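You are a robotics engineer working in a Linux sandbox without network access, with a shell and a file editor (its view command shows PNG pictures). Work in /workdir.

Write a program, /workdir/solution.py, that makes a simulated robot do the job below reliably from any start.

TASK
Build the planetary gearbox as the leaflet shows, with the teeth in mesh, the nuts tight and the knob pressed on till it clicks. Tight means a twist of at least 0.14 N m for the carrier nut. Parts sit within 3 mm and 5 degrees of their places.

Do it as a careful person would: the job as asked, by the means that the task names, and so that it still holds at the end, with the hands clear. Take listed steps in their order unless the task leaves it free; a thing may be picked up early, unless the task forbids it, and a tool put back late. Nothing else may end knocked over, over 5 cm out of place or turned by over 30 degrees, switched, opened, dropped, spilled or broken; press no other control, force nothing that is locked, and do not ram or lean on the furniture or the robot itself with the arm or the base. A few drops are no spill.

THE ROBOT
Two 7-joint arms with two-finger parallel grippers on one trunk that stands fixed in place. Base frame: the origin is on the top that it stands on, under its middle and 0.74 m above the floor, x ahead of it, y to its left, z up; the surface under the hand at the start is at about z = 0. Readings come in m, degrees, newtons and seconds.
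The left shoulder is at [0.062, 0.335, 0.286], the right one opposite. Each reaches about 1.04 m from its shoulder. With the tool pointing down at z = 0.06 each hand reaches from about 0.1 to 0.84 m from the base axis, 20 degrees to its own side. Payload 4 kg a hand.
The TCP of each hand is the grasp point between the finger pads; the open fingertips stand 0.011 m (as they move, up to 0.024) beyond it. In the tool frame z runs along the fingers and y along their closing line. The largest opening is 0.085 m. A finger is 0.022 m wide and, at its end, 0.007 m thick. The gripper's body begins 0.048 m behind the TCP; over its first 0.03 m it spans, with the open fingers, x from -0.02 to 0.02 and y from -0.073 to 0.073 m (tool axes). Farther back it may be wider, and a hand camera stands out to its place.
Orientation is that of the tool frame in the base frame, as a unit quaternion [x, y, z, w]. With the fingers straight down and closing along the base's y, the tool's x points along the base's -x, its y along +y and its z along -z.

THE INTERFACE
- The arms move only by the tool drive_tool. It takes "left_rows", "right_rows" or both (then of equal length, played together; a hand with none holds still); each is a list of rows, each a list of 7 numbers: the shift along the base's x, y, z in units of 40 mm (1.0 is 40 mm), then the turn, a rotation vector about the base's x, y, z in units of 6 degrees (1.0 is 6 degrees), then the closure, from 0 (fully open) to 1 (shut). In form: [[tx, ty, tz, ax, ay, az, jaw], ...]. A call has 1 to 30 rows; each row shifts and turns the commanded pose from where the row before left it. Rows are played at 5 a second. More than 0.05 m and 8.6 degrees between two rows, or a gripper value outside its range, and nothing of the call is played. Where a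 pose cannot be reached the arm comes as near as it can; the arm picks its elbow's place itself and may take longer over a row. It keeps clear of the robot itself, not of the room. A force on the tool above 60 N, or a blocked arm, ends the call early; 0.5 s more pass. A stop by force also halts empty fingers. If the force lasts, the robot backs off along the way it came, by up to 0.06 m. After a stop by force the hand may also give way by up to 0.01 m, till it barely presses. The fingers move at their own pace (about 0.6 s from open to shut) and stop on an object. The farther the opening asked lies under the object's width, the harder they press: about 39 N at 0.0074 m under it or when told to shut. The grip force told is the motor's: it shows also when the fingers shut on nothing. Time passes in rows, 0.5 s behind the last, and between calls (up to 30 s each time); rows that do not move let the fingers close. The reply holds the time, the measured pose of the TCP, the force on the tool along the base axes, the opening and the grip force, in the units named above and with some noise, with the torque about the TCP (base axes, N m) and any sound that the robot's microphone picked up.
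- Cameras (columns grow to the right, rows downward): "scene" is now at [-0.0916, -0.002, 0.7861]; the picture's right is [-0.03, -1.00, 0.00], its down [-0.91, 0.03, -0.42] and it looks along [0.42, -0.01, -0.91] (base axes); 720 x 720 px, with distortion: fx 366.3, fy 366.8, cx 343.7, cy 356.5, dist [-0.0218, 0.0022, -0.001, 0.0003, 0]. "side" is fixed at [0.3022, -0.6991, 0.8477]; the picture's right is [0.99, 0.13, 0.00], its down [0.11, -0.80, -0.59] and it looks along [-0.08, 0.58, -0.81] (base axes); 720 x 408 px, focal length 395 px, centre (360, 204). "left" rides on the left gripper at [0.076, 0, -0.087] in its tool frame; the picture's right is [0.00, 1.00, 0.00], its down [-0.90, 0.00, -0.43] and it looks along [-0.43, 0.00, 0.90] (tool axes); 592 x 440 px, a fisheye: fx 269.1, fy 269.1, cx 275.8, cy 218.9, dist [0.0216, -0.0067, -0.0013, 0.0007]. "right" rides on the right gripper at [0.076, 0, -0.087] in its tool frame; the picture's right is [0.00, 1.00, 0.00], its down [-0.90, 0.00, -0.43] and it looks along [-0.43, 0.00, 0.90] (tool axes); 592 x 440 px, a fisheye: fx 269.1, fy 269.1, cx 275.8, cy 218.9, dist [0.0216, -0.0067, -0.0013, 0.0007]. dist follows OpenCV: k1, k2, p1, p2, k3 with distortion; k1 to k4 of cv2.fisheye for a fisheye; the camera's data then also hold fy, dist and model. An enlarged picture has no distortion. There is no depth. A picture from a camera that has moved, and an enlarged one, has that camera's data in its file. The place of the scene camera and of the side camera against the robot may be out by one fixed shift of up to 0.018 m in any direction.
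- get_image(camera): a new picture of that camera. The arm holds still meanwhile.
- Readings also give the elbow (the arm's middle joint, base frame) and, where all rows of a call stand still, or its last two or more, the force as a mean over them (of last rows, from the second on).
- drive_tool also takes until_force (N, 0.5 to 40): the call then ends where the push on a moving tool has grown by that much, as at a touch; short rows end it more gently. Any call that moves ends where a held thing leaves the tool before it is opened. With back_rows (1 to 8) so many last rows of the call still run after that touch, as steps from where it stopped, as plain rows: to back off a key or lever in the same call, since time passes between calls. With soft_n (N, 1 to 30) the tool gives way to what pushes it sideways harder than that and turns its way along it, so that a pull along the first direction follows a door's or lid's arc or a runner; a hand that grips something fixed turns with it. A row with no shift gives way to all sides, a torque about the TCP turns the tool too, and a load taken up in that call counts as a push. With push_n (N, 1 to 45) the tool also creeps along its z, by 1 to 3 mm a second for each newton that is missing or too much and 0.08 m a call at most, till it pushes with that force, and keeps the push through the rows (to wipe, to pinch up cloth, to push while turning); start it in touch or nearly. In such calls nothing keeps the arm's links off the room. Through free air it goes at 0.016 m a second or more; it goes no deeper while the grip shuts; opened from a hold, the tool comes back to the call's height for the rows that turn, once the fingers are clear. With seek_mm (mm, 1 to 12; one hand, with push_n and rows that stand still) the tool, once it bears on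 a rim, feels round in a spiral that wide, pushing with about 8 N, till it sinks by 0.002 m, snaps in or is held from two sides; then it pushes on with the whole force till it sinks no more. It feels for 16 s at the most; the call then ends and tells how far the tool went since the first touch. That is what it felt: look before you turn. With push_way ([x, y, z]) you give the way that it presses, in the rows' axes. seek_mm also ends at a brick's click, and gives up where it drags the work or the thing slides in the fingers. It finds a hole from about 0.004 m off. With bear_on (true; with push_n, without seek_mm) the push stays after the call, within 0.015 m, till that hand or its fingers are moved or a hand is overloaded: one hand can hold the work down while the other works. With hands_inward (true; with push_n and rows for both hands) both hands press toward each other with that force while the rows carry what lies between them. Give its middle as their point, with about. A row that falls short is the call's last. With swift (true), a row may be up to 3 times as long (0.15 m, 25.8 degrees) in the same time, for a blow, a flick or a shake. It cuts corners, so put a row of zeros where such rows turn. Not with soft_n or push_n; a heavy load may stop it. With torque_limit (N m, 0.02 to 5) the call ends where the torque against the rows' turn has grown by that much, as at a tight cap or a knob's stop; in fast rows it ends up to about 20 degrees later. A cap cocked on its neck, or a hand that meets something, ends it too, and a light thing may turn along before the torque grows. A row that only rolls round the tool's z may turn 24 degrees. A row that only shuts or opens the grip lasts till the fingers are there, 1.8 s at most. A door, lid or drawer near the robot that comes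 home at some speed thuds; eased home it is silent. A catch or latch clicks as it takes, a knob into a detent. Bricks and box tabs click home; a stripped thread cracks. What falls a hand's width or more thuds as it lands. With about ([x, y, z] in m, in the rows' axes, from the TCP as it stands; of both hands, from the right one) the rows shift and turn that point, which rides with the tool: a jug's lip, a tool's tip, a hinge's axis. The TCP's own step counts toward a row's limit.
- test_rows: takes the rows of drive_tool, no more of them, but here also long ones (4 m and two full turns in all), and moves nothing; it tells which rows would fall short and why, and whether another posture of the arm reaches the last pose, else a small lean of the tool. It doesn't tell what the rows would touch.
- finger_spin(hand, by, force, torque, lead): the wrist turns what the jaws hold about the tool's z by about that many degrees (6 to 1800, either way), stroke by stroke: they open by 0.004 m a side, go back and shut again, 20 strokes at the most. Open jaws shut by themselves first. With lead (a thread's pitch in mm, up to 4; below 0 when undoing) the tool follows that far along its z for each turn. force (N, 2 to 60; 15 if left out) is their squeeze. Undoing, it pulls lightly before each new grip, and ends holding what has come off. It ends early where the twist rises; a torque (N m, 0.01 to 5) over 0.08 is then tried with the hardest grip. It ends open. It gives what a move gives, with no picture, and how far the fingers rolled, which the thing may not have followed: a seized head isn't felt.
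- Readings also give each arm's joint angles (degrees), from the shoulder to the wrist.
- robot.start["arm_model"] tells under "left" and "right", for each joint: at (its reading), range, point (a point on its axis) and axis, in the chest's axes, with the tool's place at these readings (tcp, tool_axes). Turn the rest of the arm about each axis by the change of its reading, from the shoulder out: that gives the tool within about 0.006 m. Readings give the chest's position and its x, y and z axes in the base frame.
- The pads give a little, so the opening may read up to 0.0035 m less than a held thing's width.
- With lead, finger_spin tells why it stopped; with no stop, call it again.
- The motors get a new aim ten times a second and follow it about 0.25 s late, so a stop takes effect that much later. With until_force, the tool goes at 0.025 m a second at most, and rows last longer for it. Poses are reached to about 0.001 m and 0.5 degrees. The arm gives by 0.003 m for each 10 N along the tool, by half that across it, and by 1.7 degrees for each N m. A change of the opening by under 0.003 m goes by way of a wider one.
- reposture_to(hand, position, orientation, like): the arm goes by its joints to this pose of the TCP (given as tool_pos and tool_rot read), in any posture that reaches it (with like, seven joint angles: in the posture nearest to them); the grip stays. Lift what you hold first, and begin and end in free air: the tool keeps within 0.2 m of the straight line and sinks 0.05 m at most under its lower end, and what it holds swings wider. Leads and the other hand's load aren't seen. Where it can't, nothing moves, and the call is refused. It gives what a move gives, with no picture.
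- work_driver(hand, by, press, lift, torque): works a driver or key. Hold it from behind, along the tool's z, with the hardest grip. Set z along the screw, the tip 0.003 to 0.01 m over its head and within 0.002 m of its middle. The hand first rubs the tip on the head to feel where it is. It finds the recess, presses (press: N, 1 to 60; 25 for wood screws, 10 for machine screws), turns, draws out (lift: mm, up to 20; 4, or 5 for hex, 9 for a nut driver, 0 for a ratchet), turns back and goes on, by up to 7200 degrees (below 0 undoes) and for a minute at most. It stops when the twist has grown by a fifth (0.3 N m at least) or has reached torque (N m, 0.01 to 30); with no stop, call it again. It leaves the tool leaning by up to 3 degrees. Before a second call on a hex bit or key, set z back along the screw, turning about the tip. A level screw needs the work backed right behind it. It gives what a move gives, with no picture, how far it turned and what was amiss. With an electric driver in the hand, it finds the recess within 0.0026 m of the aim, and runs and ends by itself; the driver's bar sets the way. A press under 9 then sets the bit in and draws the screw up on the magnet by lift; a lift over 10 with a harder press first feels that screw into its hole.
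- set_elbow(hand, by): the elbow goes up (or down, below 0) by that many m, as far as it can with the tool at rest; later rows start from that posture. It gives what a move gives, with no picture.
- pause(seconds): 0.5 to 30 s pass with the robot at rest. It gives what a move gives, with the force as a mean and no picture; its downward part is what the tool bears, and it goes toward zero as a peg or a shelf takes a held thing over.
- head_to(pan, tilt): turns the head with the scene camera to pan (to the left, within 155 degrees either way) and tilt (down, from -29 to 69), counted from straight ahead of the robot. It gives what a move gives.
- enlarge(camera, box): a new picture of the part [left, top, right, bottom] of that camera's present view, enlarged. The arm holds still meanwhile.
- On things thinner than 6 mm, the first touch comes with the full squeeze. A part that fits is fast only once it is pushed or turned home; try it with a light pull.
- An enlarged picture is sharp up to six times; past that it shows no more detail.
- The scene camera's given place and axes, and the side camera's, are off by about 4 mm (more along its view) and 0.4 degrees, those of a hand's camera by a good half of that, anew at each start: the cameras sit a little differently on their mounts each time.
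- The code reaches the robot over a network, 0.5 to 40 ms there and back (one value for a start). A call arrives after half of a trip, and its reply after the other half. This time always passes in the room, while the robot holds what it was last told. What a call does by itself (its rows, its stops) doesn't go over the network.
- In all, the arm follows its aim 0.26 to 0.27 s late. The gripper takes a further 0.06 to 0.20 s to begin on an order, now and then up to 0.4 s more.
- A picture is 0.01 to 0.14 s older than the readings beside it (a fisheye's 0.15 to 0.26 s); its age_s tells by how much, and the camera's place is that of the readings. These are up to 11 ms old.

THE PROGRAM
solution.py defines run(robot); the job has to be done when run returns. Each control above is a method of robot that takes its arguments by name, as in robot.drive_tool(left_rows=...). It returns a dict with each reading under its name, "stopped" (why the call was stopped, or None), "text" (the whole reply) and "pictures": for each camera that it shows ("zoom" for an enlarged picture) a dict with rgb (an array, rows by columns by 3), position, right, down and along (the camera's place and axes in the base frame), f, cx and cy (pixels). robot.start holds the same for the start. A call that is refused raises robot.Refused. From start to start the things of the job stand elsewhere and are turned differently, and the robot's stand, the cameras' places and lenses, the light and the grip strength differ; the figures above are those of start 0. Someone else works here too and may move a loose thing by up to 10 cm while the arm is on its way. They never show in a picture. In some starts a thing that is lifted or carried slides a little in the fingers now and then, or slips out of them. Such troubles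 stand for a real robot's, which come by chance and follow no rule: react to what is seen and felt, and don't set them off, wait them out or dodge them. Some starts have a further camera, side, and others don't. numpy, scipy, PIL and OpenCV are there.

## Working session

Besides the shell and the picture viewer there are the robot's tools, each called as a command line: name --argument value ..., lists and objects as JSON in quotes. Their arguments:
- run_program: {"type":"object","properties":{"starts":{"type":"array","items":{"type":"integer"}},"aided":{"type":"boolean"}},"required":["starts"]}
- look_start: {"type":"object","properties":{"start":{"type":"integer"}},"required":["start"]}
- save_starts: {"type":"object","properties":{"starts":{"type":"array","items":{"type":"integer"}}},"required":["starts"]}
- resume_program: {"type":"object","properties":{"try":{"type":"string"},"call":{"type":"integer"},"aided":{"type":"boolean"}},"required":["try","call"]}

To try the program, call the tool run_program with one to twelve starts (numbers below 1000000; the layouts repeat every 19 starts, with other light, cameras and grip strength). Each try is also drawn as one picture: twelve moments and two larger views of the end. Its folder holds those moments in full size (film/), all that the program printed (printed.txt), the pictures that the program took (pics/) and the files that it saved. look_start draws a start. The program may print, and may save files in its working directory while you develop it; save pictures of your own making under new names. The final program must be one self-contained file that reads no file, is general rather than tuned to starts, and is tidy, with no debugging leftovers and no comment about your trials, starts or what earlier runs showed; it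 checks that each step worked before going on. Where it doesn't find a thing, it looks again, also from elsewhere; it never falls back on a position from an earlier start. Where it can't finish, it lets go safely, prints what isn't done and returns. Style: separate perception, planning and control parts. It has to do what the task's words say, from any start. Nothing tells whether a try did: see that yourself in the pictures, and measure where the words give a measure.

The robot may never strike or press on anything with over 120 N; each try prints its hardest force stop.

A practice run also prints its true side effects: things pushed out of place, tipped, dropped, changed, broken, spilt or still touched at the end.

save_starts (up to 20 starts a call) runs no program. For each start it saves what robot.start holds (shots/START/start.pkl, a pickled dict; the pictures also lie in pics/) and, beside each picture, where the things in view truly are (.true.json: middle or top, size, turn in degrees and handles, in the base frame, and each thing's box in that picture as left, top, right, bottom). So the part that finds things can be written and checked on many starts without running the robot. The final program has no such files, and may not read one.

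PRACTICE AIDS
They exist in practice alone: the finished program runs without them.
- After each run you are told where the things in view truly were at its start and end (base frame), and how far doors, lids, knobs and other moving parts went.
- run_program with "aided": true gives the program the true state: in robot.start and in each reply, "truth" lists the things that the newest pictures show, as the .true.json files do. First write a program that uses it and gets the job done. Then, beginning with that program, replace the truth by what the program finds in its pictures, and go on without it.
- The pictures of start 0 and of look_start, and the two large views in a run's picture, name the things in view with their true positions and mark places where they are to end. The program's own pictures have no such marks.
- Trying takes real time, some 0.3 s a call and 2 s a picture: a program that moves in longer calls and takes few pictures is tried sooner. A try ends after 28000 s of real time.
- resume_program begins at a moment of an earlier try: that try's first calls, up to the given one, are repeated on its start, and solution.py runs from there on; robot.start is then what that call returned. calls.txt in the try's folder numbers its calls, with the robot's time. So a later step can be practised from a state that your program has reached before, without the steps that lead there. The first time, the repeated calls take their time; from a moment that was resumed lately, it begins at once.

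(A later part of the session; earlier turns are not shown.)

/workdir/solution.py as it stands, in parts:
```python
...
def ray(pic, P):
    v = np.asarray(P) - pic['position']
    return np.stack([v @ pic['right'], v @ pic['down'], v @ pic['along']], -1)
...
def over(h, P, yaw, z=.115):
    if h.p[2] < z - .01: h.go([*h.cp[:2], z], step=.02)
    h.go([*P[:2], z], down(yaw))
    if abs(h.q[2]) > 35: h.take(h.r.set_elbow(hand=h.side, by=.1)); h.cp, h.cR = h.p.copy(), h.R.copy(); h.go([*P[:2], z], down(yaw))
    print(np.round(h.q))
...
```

View /workdir/pics/a.png

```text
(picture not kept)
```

```bash
cd /workdir
cat > src/a_kit.py <<'E'
"""Builds the planetary gearbox that the leaflet shows.

The file runs from the kit's measures over perception and planning to control.
Lengths are in m and angles in degrees, in the base frame unless said otherwise.
"""
from dataclasses import dataclass, field
from functools import cached_property

import cv2
import numpy as np
from scipy.ndimage import gaussian_filter1d
from scipy.optimize import least_squares
from scipy.spatial.transform import Rotation

MM = 0.001
UP = np.array([0.0, 0.0, 1.0])


class Setback(Exception):
    """A step went wrong in a way that another attempt may mend."""


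# ======================================================================
# Geometry
# ======================================================================

def unit(angle):
    """The level unit vector with this heading."""
    a = np.radians(angle)
    return np.stack([np.cos(a), np.sin(a), np.zeros_like(a)], -1)


def heading_of(vector):
    return np.degrees(np.arctan2(vector[..., 1], vector[..., 0]))


def nearest(angle, to, period=360):
    """The angle, shifted by whole periods to lie nearest to another."""
    return to + (angle - to + period / 2) % period - period / 2


def spin(axis, angle):
    """Rotation matrices about a unit axis."""
    x, y, z = axis
    k = np.array([[0, -z, y], [z, 0, -x], [-y, x, 0]])
    a = np.radians(angle)[..., None, None]
    return np.eye(3) + np.sin(a) * k + (1 - np.cos(a)) * (k @ k)


def rotation_between(first, second):
    """The rotation vector, in degrees, that takes one set of axes to another."""
    return Rotation.from_matrix(second @ np.swapaxes(first, -1, -2)).as_rotvec(degrees=True)


def level_distance(a, b):
    return np.linalg.norm(np.asarray(a)[..., :2] - np.asarray(b)[..., :2], axis=-1)


# ======================================================================
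# The kit
# ======================================================================

PLATE_HALF, PLATE_TOP = 76 * MM, 14 * MM
PIN_CIRCLE, PIN_TOP = 36 * MM, 60 * MM
PIN_ANGLES = (0, 120, 240)
RACK_PITCH, RACK_TOP, PEG_TOP = 44 * MM, 6 * MM, 12 * MM


def circles(*rows):
    """Level circles (x, y, radius, z), from mm."""
    return np.array(rows, float) * MM


def around(distance, radius, z, count=3):
    """Rows for circles() that stand evenly round the axis."""
    return [(*distance * unit(a)[:2], radius, z) for a in np.arange(count) * 360 / count]


@dataclass(frozen=True, eq=False)
class Part:
    """A part of the kit, upright, with the origin in the middle of its foot."""
    name: str
    count: int
    colour: str
    rims: np.ndarray      # circular edges that show from above
    paint: np.ndarray     # circles that lie on faces of its colour
    solids: np.ndarray    # upright cylinders that make up its bulk, by their top circles
    width: float          # between the pads
    tips: float           # height of the fingertips over its foot
    ledge: float = 0.0    # height that the fingers have to stay above
    offset: float = 0.0   # from its axis to the TCP, along the closing line
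    period: float = 0.0   # turn after which it looks the same, if it isn't round

    @property
    def radius(self):
        return (np.hypot(self.solids[:, 0], self.solids[:, 1]) + self.solids[:, 2]).max()


RING = Part('ring gear', 1, 'blue',
            rims=circles((0, 0, 66, 14.5), (0, 0, 57.7, 15)),
            paint=circles((0, 0, 62, 15)),
            solids=circles(*around(58.5, 7.5, 15, 40)),
            width=14.8 * MM, tips=6 * MM, offset=58.5 * MM)
BEARING = Part('bearing', 5, 'dark',
               rims=circles((0, 0, 6.3, 7), (0, 0, 9.09, 7)),
               paint=circles((0, 0, 7.7, 7)),
               solids=circles((0, 0, 11, 7)),
               width=22 * MM, tips=2 * MM)
SUN = Part('sun gear', 1, 'yellow',
           rims=circles((0, 0, 13.8, 21.8), (0, 0, 2.6, 48)),
           paint=circles((0, 0, 11.5, 22), (0, 0, 9, 22)),
           solids=circles((0, 0, 20.5, 11), (0, 0, 14, 22), (0, 0, 4, 48)),
           width=28 * MM, tips=13.5 * MM, ledge=11 * MM)
PLANET = Part('planet gear', 3, 'orange',
              rims=circles((0, 0, 14, 21.7), (0, 0, 4.4, 22)),
              paint=circles((0, 0, 12, 22), (0, 0, 7, 22)),
              solids=circles((0, 0, 20.5, 11), (0, 0, 14, 22)),
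              width=28 * MM, tips=14.5 * MM, ledge=11 * MM)
CARRIER = Part('carrier', 1, 'green',
               rims=circles((0, 0, 14.95, 11), (0, 0, 11.9, 10.8), *around(36, 2.8, 7)),
               paint=circles((0, 0, 13.4, 11), *around(36, 5.5, 7), *around(23, 4, 7)),
               solids=circles((0, 0, 15, 11), *around(22, 8, 7), *around(36, 8.3, 7)),
               width=59.5 * MM, tips=1.5 * MM, offset=14.6 * MM, period=120)
NUT = Part('nut', 3, 'dark',
           rims=circles((0, 0, 4.3, 14.4), (0, 0, 2.67, 14.4)),
           paint=circles((0, 0, 5.5, 14), (0, 0, 8, 14)),
           solids=circles((0, 0, 10, 14.4)),
           width=19.5 * MM, tips=6.5 * MM)
KNOB = Part('knob', 1, 'red',
            rims=circles((0, 0, 15.95, 15.5), (0, 0, 13, 17.7)),
            paint=circles((0, 0, 14, 17), (0, 0, 8, 18)),
            solids=circles((0, 0, 18, 11), (0, 0, 16, 18)),
            width=32 * MM, tips=10 * MM, ledge=8.5 * MM)
PARTS = (RING, BEARING, SUN, PLANET, CARRIER, NUT, KNOB)

BASE_SOLIDS = circles(*[(x, y, 11, 14) for x in np.linspace(-67, 67, 11) for y in np.linspace(-67, 67, 11)],
                      *around(68.7, 2.5, 18, 90), (0, 0, 4, 22), *around(36, 4, 60))
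RACK_SOLIDS = circles(*[(x, 0, 22, 6) for x in np.linspace(-92, 92, 11)],
                      *[(x, 0, 11, 21) for x in np.arange(-2, 3) * 44])


@dataclass(frozen=True, eq=False)
class Seat:
    """Where a part belongs on the base. Heights are those of its foot."""
    name: str
    part: Part
    pin: object           # the pin's angle on the base, or None for the middle
    entry: float          # where it meets the top of what it goes onto
    release: float        # how far the fingers can guide it
    height: float         # where it ends
    facings: tuple        # headings of the hand, from the pin's, that keep the fingers clear


def on_pins(name, part, entry, release, height):
    return [Seat(f'{name} on pin {k + 1}', part, pin, entry * MM, release * MM, height * MM, (0, 180))
            for k, pin in enumerate(PIN_ANGLES)]


def in_middle(name, part, entry, release, height, facings=range(0, 360, 60)):
    return [Seat(name, part, None, entry * MM, release * MM, height * MM, tuple(facings))]


LEAFLET = (in_middle('ring gear in the rim', RING, 18, 14, 14, range(0, 360, 10))
           + in_middle('bearing on the stub', BEARING, 22, 15.5, 15)
           + on_pins('bearing', BEARING, 60, 28.5, 15)
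           + in_middle('sun gear on its bearing', SUN, 22, 15.5, 15)
           + on_pins('planet gear', PLANET, 60, 15.5, 15)
           + in_middle('carrier on the pins', CARRIER, 60, 39.5, 39, range(30, 360, 60))
           + on_pins('nut', NUT, 60, 51.5, 46)
           + in_middle('bearing in the carrier', BEARING, 63, 49, 44.5)
           + in_middle('knob on the shaft', KNOB, 63, 52, 52))


@dataclass(eq=False)
class Thing:
    """Something seen on the table: a part, the base or the rack."""
    kind: object                  # a Part, 'base' or 'rack'
    foot: np.ndarray
    yaw: float = 0.0
    exact: bool = False           # measured close up
    lean: np.ndarray = field(default_factory=lambda: np.eye(3))

    def place(self, points):
        """Points of its own frame in the base frame."""
        return self.foot + points @ (self.lean @ spin(UP, np.float64(self.yaw))).T

    def solids(self):
        """Its bulk as upright cylinders (x, y, radius, top)."""
        if self.kind is CARRIER and not self.exact:
            own = circles((0, 0, 45, 11))
        elif isinstance(self.kind, Part):
            own = self.kind.solids
        else:
            own = BASE_SOLIDS if self.kind == 'base' else RACK_SOLIDS
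        tops = self.place(own[:, [0, 1, 3]])
        return np.column_stack([tops[:, :2], own[:, 2], tops[:, 2]])
E
cat > src/b_vision.py <<'E'


# ======================================================================
# Perception: cameras and colours
# ======================================================================

# Log ratios red/green and blue/green, less those of the table top.
HUES = {'table': (0, 0), 'grey': (0.15, 0.15), 'blue': (-0.2, 0.5), 'yellow': (0.27, -0.85),
        'orange': (0.68, -0.45), 'red': (1.08, 0.03), 'green': (-0.48, -0.26)}
LABELS = {name: k for k, name in enumerate([*HUES, 'dark', 'unseen'])}


def remap(image, pixels, outside=np.nan):
    """Samples a float image at pixels of any shape."""
    flat = pixels.reshape(-1, 2).astype(np.float32)
    grid = np.resize(flat, (len(flat) // 1000 + 1, 1000, 2))
    values = cv2.remap(image, grid, None, cv2.INTER_LINEAR, borderValue=[outside] * 4)
    return values.reshape(-1, *image.shape[2:])[:len(flat)].reshape(pixels.shape[:-1] + image.shape[2:])


def chroma(log):
    return np.stack([log[..., 0] - log[..., 1], log[..., 2] - log[..., 1]], -1)


class Camera:
    """What has been learnt about a camera: its error on the mount and how it renders the table's colour."""

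    def __init__(self):
        self.error = np.zeros(6)      # shift (m) and turn (rad) in its own axes
        self.shift = np.zeros(3)      # shift in the base frame
        self.table = None
        self.calibrated = False


class View:
    """A picture with its geometry."""

    def __init__(self, picture, camera):
        self.picture, self.camera = picture, camera
        u, _, vt = np.linalg.svd(np.array([picture['right'], picture['down'], picture['along']]).T)
        self.given_axes = u @ vt
        self.given_origin = np.array(picture['position'], float)

    def frame(self, error=None):
        error = self.camera.error if error is None else error
        origin = self.given_origin + self.given_axes @ error[:3] + self.camera.shift
        return origin, self.given_axes @ Rotation.from_rotvec(error[3:]).as_matrix()

    @property
    def origin(self):
        return self.frame()[0]

    def project(self, points, error=None):
        """Pixels of points; far outside the picture for those behind the camera."""
        origin, axes = self.frame(error)
        local = (points - origin) @ axes
        depth = np.maximum(local[..., 2], 1e-6)
        x, y = local[..., 0] / depth, local[..., 1] / depth
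        picture = self.picture
        if picture.get('model') == 'fisheye':
            k, r = picture['dist'], np.hypot(x, y) + 1e-12
            t = np.arctan(r)
            gain = np.where(t < 1.05, t * (1 + k[0] * t**2 + k[1] * t**4 + k[2] * t**6 + k[3] * t**8) / r, 100)
            x, y = x * gain, y * gain
        elif 'dist' in picture:
            k1, k2, p1, p2, k3 = picture['dist']
            s = np.minimum(x * x + y * y, 4)
            gain = 1 + k1 * s + k2 * s**2 + k3 * s**3
            x, y = x * gain + 2 * p1 * x * y + p2 * (s + 2 * x * x), y * gain + p1 * (s + 2 * y * y) + 2 * p2 * x * y
        pixels = np.stack([picture['cx'] + picture['f'] * x, picture['cy'] + picture.get('fy', picture['f']) * y], -1)
        return np.clip(pixels - 0.5, -1e4, 1e4)

    def sample(self, image, points, outside=np.nan):
        return remap(image, self.project(points), outside)

    def scale(self, point):
        """Pixels per m at a point."""
        return self.picture['f'] / np.linalg.norm(point - self.origin)

    @cached_property
    def log(self):
        return np.log(cv2.GaussianBlur(self.picture['rgb'].astype(np.float32), (0, 0), 0.6) + 8)

    def learn_table_colour(self, points):
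        """Takes the commonest greenish colour at these points for the table's."""
        log = self.sample(self.log, points).reshape(-1, 3)
        log = log[(chroma(log) < -0.02).all(1) & (log[:, 1] > 4.2)]
        if len(log) > 300:
            self.camera.table = np.median(log, 0)
        return len(log) > 300

    def labels(self, log, light):
        """The colour class of each log colour, where the bare table has this log brightness."""
        hue = chroma(log - self.camera.table)
        shade = log.max(-1) - light
        nearest_hue = np.stack([np.linalg.norm(hue - h, axis=-1) for h in HUES.values()]).argmin(0)
        dull = (nearest_hue <= LABELS['grey']) | (shade < -1.5)
        labels = np.where(dull & (shade < -0.62), LABELS['dark'], nearest_hue)
        return np.where(np.isnan(shade), LABELS['unseen'], labels).astype(np.uint8)

    def mask(self, colour):
        """Where the picture has a colour, as a float image."""
        if colour == 'dark':
            light = np.percentile(self.log.max(-1), 95)
            return (self.log.max(-1) < min(light, self.camera.table[1] + 0.2) - 0.55).astype(np.float32)
        return (self.labels(self.log, self.camera.table[1] - 0.6) == LABELS[colour]).astype(np.float32)


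# ======================================================================
# Perception: the table from afar
# ======================================================================

CELL = 2.5 * MM
MAP = np.stack(np.meshgrid(np.arange(-0.5, 1.0, CELL), np.arange(-1.0, 1.0, CELL), [0.008], indexing='ij'), -1)[:, :, 0]


def disc(radius):
    size = 2 * int(round(radius / CELL)) + 1
    return cv2.getStructuringElement(cv2.MORPH_ELLIPSE, (size, size))


def cell_of(point):
    index = np.round((np.asarray(point)[:2] - MAP[0, 0, :2]) / CELL).astype(int)
    return tuple(np.clip(index, 0, np.array(MAP.shape[:2]) - 1))


def hidden_by(spheres, origin):
    """The map cells that these spheres (x, y, z, radius) hide from a point."""
    rays = (MAP[::3, ::3] - origin).astype(np.float32)
    rays /= np.linalg.norm(rays, axis=-1, keepdims=True)
    hidden = np.zeros(rays.shape[:2], bool)
    for centre, radius in zip((spheres[:, :3] - origin).astype(np.float32), spheres[:, 3]):
        distance = np.linalg.norm(centre)
        if distance > 1.2 * radius + 0.01:
            hidden |= rays @ centre > np.sqrt(distance**2 - radius**2)
    return cv2.resize(hidden.astype(np.uint8), MAP.shape[1::-1], interpolation=cv2.INTER_NEAREST) > 0


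class Overview:
    """A picture laid out on the table's plane and sorted into colours."""

    def __init__(self, view, robot_spheres):
        self.view = view
        if view.camera.table is None and not view.learn_table_colour(MAP[200:400:2, 200:600:2]):
            raise Setback('the table is not in view')
        log = view.sample(view.log, MAP)
        plain = view.labels(log, view.camera.table[1] - 0.4) == LABELS['table']
        self.table = cv2.morphologyEx(plain.astype(np.uint8), cv2.MORPH_OPEN, disc(0.008)) > 0
        weight = cv2.blur(self.table.astype(np.float32), (41, 41))
        total = cv2.blur(np.where(self.table, log[..., 1], 0).astype(np.float32), (41, 41))
        self.labels = view.labels(log, (total + 0.02 * view.camera.table[1]) / (weight + 0.02))
        self.masked = hidden_by(robot_spheres, view.origin) | (self.labels == LABELS['unseen'])
        sharp = view.picture['f'] * view.origin[2] / ((MAP - view.origin)**2).sum(-1) > 1 / (4.5 * MM)
        self.clear = sharp & (cv2.dilate(self.masked.astype(np.uint8), disc(0.025)) == 0)

    def blobs(self, colour, allowed, gaps=CELL):
        """The patches of a colour, each as the map points in it."""
        mask = ((self.labels == LABELS[colour]) & allowed).astype(np.uint8)
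        count, index, stats, _ = cv2.connectedComponentsWithStats(cv2.morphologyEx(mask, cv2.MORPH_CLOSE, disc(gaps)))
        for k in range(1, count):
            if stats[k, cv2.CC_STAT_AREA] * CELL**2 > (7 * MM)**2:
                yield MAP[index == k]

    def things(self, room):
        """What lies on the open table."""
        free = room.open_table(MAP)
        found = []
        for part, least, most in ((RING, 0.07, 0.16), (SUN, 0.02, 0.075), (PLANET, 0.02, 0.075),
                                  (CARRIER, 0.04, 0.11), (KNOB, 0.018, 0.065)):
            for points in self.blobs(part.colour, free, 2 * CELL):
                centre, (length, _), _ = bounding_box(points)
                if least < length < most and len(points) * CELL**2 > (15 * MM)**2:
                    centre = circle_centre(points) if part is RING else points.mean(0)
                    found.append(Thing(part, centre * [1, 1, 0]))
        free &= ~self.masked
        for points in self.blobs('grey', free):
            centre, (length, breadth), yaw = bounding_box(points)
            if 0.13 < length < 0.19 and breadth > 0.11 and len(points) * CELL**2 > 0.5 * length * breadth:
                found.append(Thing('base', centre, yaw))
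        small = []
        for points in self.blobs('dark', free, 2 * CELL):
            centre, (length, breadth), yaw = bounding_box(points)
            if 0.19 < length < 0.26 and 0.025 < breadth < 0.07:
                found.append(Thing('rack', centre, yaw))
            elif 0.012 < length < 0.04 and breadth > 0.009 and self.table_share(centre, 0.03) > 0.4:
                small.append(Thing(NUT, centre))
        bulk = np.vstack([thing.solids() for thing in found] + [np.zeros((0, 4))])
        return found + [thing for thing in small if (level_distance(bulk, thing.foot) > bulk[:, 2] + 0.008).all()]

    def table_share(self, centre, radius):
        return np.mean([self.labels[cell_of(centre + radius * unit(a))] == LABELS['table'] for a in range(0, 360, 20)])


def bounding_box(points):
    """Middle, (length, breadth) and heading of the least rectangle round some points."""
    (x, y), (a, b), angle = cv2.minAreaRect(points[:, :2].astype(np.float32))
    return np.array([x, y, 0]), (max(a, b) + CELL, min(a, b) + CELL), angle if a >= b else angle + 90


def circle_centre(points):
    terms = np.column_stack([2 * points[:, :2], np.ones(len(points))])
    return np.append(np.linalg.lstsq(terms, (points[:, :2]**2).sum(1), rcond=None)[0][:2], 0)


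def camera_shift(origin, seen, known):
    """The shift of a camera that takes the places it has seen to the known ones."""
    pairs = [(a.foot, b.foot) for a in seen for b in known
             if a.kind == b.kind and level_distance(a.foot, b.foot) < 0.035]
    if not pairs:
        return np.zeros(3)
    a, b = np.array(pairs).transpose(1, 0, 2)

    def misfit(shift):
        moved = origin + shift + (a - origin) * (origin[2] + shift[2]) / origin[2]
        return np.concatenate([(moved - b)[:, :2].ravel() / 0.003, shift / 0.015])

    return least_squares(misfit, np.zeros(3), loss='soft_l1').x


def read_room(overviews, shoulders):
    """The table's edges and the leaflet's foot, from where the table's colour shows."""
    table = np.any([overview.table for overview in overviews], 0).astype(np.uint8)
    count, index, stats, _ = cv2.connectedComponentsWithStats(table)
    table = np.isin(index, [k for k in range(1, count) if stats[k, cv2.CC_STAT_AREA] * CELL**2 > 0.01])
    if table.sum() * CELL**2 < 0.25:
        raise Setback('too little of the table is in view')
    centre, (length, depth), yaw = bounding_box(MAP[table])
    ahead = unit(nearest(yaw + 90, heading_of(centre), 180))
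    across = np.cross(UP, ahead)
    edges = [(normal, normal @ centre + size / 2)
             for normal, size in ((ahead, depth), (-ahead, depth), (across, length), (-across, length))]
    far = edges[0][1]
    along, back = MAP[table] @ across, far - MAP[table] @ ahead
    bins = np.round(along / 0.01).astype(int)
    columns = np.array([(b * 0.01, back[bins == b].min()) for b in np.unique(bins)])
    notch = columns[(columns[:, 1] > 0.12) & (columns[:, 1] < 0.32)]
    leaflet = None
    if len(notch) > 15:
        notch = notch[abs(notch[:, 1] - np.median(notch[:, 1])) < 0.02]
        notch = notch[abs(notch[:, 0] - np.median(notch[:, 0])) < 0.3]
        leaflet = (far - np.median(notch[:, 1]), notch[:, 0].min(), notch[:, 0].max())
    walls = [(normal, limit) for normal, limit in edges if (limit - shoulders @ normal).min() > 0.2]
    return Room(edges, walls, leaflet)


# ======================================================================
# Perception: parts and base close up
# ======================================================================

def on_circles(rows, count):
    """Points on level circles, and the outward normals there."""
    normals = np.tile(unit(np.arange(count) * 360 / count), (len(rows), 1))
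    rows = np.repeat(rows, count, 0)
    return rows[:, [0, 1, 3]] + normals * rows[:, 2:3], normals


class Matcher:
    """Scores places of a model by the edges and colours that a picture has there."""

    def __init__(self, view, near, blur):
        self.view = view
        scale = view.scale(near)
        self.sigma = max(blur * scale, 0.7)
        smooth = cv2.GaussianBlur(view.log, (0, 0), self.sigma)
        gx, gy = (cv2.Sobel(smooth, cv2.CV_32F, *order, scale=self.sigma / 8) for order in ((1, 0), (0, 1)))
        xx, yy, xy = (gx * gx).sum(-1), (gy * gy).sum(-1), (gx * gy).sum(-1)
        self.edges = np.stack([xx - yy, 2 * xy], -1) / (xx + yy + 0.035**2)[..., None]

    def edge_score(self, points, normals, shifts):
        """For each shift, how well the picture's edges run along those of the model."""
        middle = points + shifts.mean(0)
        run = self.view.project(middle + np.cross(UP, normals) * MM) - self.view.project(middle)
        angle = 2 * np.arctan2(run[:, 0], -run[:, 1])
        found = self.view.sample(self.edges, points + shifts[:, None], 0)
        return np.maximum(found[..., 0] * np.cos(angle) + found[..., 1] * np.sin(angle), 0).mean(1)

    def part_score(self, thing, shifts, mask):
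        (rims, normals), (paint, _) = on_circles(thing.kind.rims, 24), on_circles(thing.kind.paint, 12)
        painted = self.view.sample(mask, thing.place(paint) + shifts[:, None], 0).mean(1)
        scores = painted.copy()
        worth = painted >= 0.6 * painted.max()
        scores[worth] += 2 * self.edge_score(thing.place(rims), thing.place(normals) - thing.foot, shifts[worth])
        return scores


def find_edges(view, image, points, normals, span, falling=False):
    """Looks along each normal for the clearest edge. Gives its pixel, the normal in pixels per m, and its strength."""
    steps = np.linspace(-span, span, 33)
    profile = view.sample(image, points[:, None] + steps[:, None] * normals[:, None])
    slope = gaussian_filter1d(profile, 1.3, axis=1, order=1, mode='nearest')
    strength = np.nan_to_num(-slope if falling else np.linalg.norm(slope, axis=-1))
    k = (strength * (1 - 0.5 * (steps / span)**2))[:, 1:-1].argmax(1) + 1
    a, b, c = (strength[np.arange(len(k)), k + d] for d in (-1, 0, 1))
    offset = steps[k] + (steps[1] - steps[0]) * np.clip(0.5 * (a - c) / np.minimum(a - 2 * b + c, -1e-9), -1, 1)
    run = view.project(points + np.cross(UP, normals) * MM) - view.project(points)
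    across = run[:, ::-1] * [1, -1] / (np.linalg.norm(run, axis=1, keepdims=True) + 1e-9)
    return view.project(points + offset[:, None] * normals), across / view.scale(points.mean(0)), b * (b >= np.maximum(a, c))


def refine_part(view, thing, slack, hinge):
    """Fits a part's rims to the picture. Gives the part and the share of the rims that found their edge.

    slack holds how far it may lie from the guess: along z (m), and turned about the hinge and across it (degrees).
    """
    points, normals = on_circles(thing.kind.rims, 60)
    top = UP * thing.kind.rims[0, 3]
    priors = np.array([0.01, 0.01, slack[0], slack[1], slack[2], 10 if thing.kind.period else 0.001])

    def posed(x):
        x = x * priors
        lean = Rotation.from_rotvec(x[3] * hinge + x[4] * np.cross(UP, hinge), degrees=True).as_matrix() @ thing.lean
        return Thing(thing.kind, thing.foot + x[:3] + (thing.lean - lean) @ top, thing.yaw + x[5], True, lean)

    x = np.zeros(6)
    wide = 2.5 if thing.kind is RING else 1
    for span in np.array([1.1, 0.8, 0.6]) * MM * wide:
        now = posed(x)
        pixels, across, strength = find_edges(view, view.log, now.place(points), now.place(normals) - now.foot, span)
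        seen = strength > 0.12 * span / MM / 16

        def misfit(x):
            return ((view.project(posed(x).place(points)) - pixels) * across).sum(1)[seen] / (0.15 * MM * wide)

        def robust(x):
            e = misfit(x)
            return np.concatenate([0.4 * np.sign(e) * np.sqrt(np.log1p(e * e)), x])

        x = least_squares(robust, x, diff_step=1e-4, x_scale=0.1, max_nfev=25).x
    return posed(x), (abs(misfit(x)) < 1.5).sum() / len(points)


def locate_part(view, guess, span, heights=(0,), slack=(0.3 * MM, 0.1, 0.1), hinge=unit(0), turn=0, shun=()):
    """Searches for a part within span of the guess, at these heights over it and turned by up to turn.

    Places near the things in shun are passed over. Gives None if the part isn't there.
    """
    part = guess.kind
    step = (1.2 if part in (RING, CARRIER) else 0.8) * MM
    matcher, mask = Matcher(view, guess.foot, 0.45 * step), view.mask(part.colour)
    line = np.arange(-int(span / step), int(span / step) + 1) * step
    best, best_score = None, -1
    for height in heights:
        shifts = np.stack(np.meshgrid(line, line, [height]), -1).reshape(-1, 3)
        for other in shun:
            shifts = shifts[np.linalg.norm(guess.foot + shifts - other.foot, axis=1) > 0.012]
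        for yaw in guess.yaw + np.arange(-turn, turn + 1, 2) if len(shifts) else ():
            scores = matcher.part_score(Thing(part, guess.foot, yaw, lean=guess.lean), shifts, mask)
            if scores.max() > best_score:
                best, best_score = Thing(part, guess.foot + shifts[scores.argmax()], yaw, lean=guess.lean), scores.max()
    if best is None:
        return None
    thing, support = refine_part(view, best, slack, hinge)
    painted = view.sample(mask, thing.place(on_circles(part.paint, 24)[0]), 0).mean()
    return thing if support > 0.4 and painted > 0.5 else None


def plate_edges():
    along = np.linspace(-0.07, 0.07, 50)
    normals = np.repeat(unit(np.arange(4) * 90.0), len(along), 0)
    return normals * PLATE_HALF + np.cross(UP, normals) * np.tile(along, 4)[:, None] + UP * PLATE_TOP, normals


def greyness(view):
    """An image that is 1 on bare metal, 0 on the table and undefined on other colours."""
    log = cv2.GaussianBlur(view.log, (0, 0), 0.8) - view.camera.table.astype(np.float32)
    grey = np.array(HUES['grey'], np.float32)
    hue = chroma(log)
    share = hue @ grey / (grey @ grey)
    other = (np.linalg.norm(hue - np.clip(share, -0.5, 1.3)[..., None] * grey, axis=-1) > 0.2) | (log.max(-1) < -1.5)
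    return np.where(other, np.nan, np.clip(share, 0, 1)).astype(np.float32)


def locate_base(views, guess, spans=(4, 2, 1.5), calibrate=False):
    """Fits the outline of the base's plate, and with calibrate the camera's error too. None if it isn't there."""
    points, normals = plate_edges()
    camera = views[0].camera
    images = [greyness(view) for view in views]
    priors = np.array([0.03, 0.03, 10] + [0.003] * 3 + [0.007] * 3)
    start = camera.error

    def posed(x):
        x = x * priors[:len(x)]
        return Thing('base', guess.foot + [x[0], x[1], 0], guess.yaw + x[2], True), start + x[3:] if calibrate else start

    x = np.zeros(9 if calibrate else 3)
    for span in np.array(spans) * MM:
        base, camera.error = posed(x)
        outline, outward = base.place(points), base.place(normals) - base.foot
        edges = []
        for view, image in zip(views, images):
            pixels, across, strength = find_edges(view, image, outline, outward, span, falling=True)
            edges.append((view, pixels, across, strength > min(0.3 * span / MM / 16, 0.1)))

        def misfit(x):
            base, error = posed(x)
            return np.concatenate([((view.project(base.place(points), error) - pixels) * across).sum(1)[seen]
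                                   for view, pixels, across, seen in edges])

        def robust(x):
            e = misfit(x) / (span / 6)
            return np.concatenate([0.4 * np.sign(e) * np.sqrt(np.log1p(e * e)), x])

        x = least_squares(robust, x, diff_step=1e-4, x_scale=0.1, max_nfev=30).x
    sides = np.concatenate([np.flatnonzero(seen) // 50 for *_, seen in edges])[abs(misfit(x)) < 0.5 * MM]
    fitted = min(np.sum(sides % 2 == 0), np.sum(sides % 2 == 1)) >= 12 * len(views)
    base, camera.error = posed(x) if fitted else (None, start)
    return base


def turn_to_pins(views, base):
    """The base, turned by the quarter turns that put its pins where the pictures have them."""
    points, normals = on_circles(circles(*around(36, 5.9, 15), *around(36, 1.6, 60)), 24)
    matchers = [Matcher(view, base.foot, 0.4 * MM) for view in views]
    turned = [Thing('base', base.foot, base.yaw + 90 * k, True) for k in range(4)]
    return max(turned, key=lambda b: sum(m.edge_score(b.place(points), b.place(normals) - b.foot, np.zeros((1, 3)))[0]
                                         for m in matchers))
E
```

```text
(no output)
```

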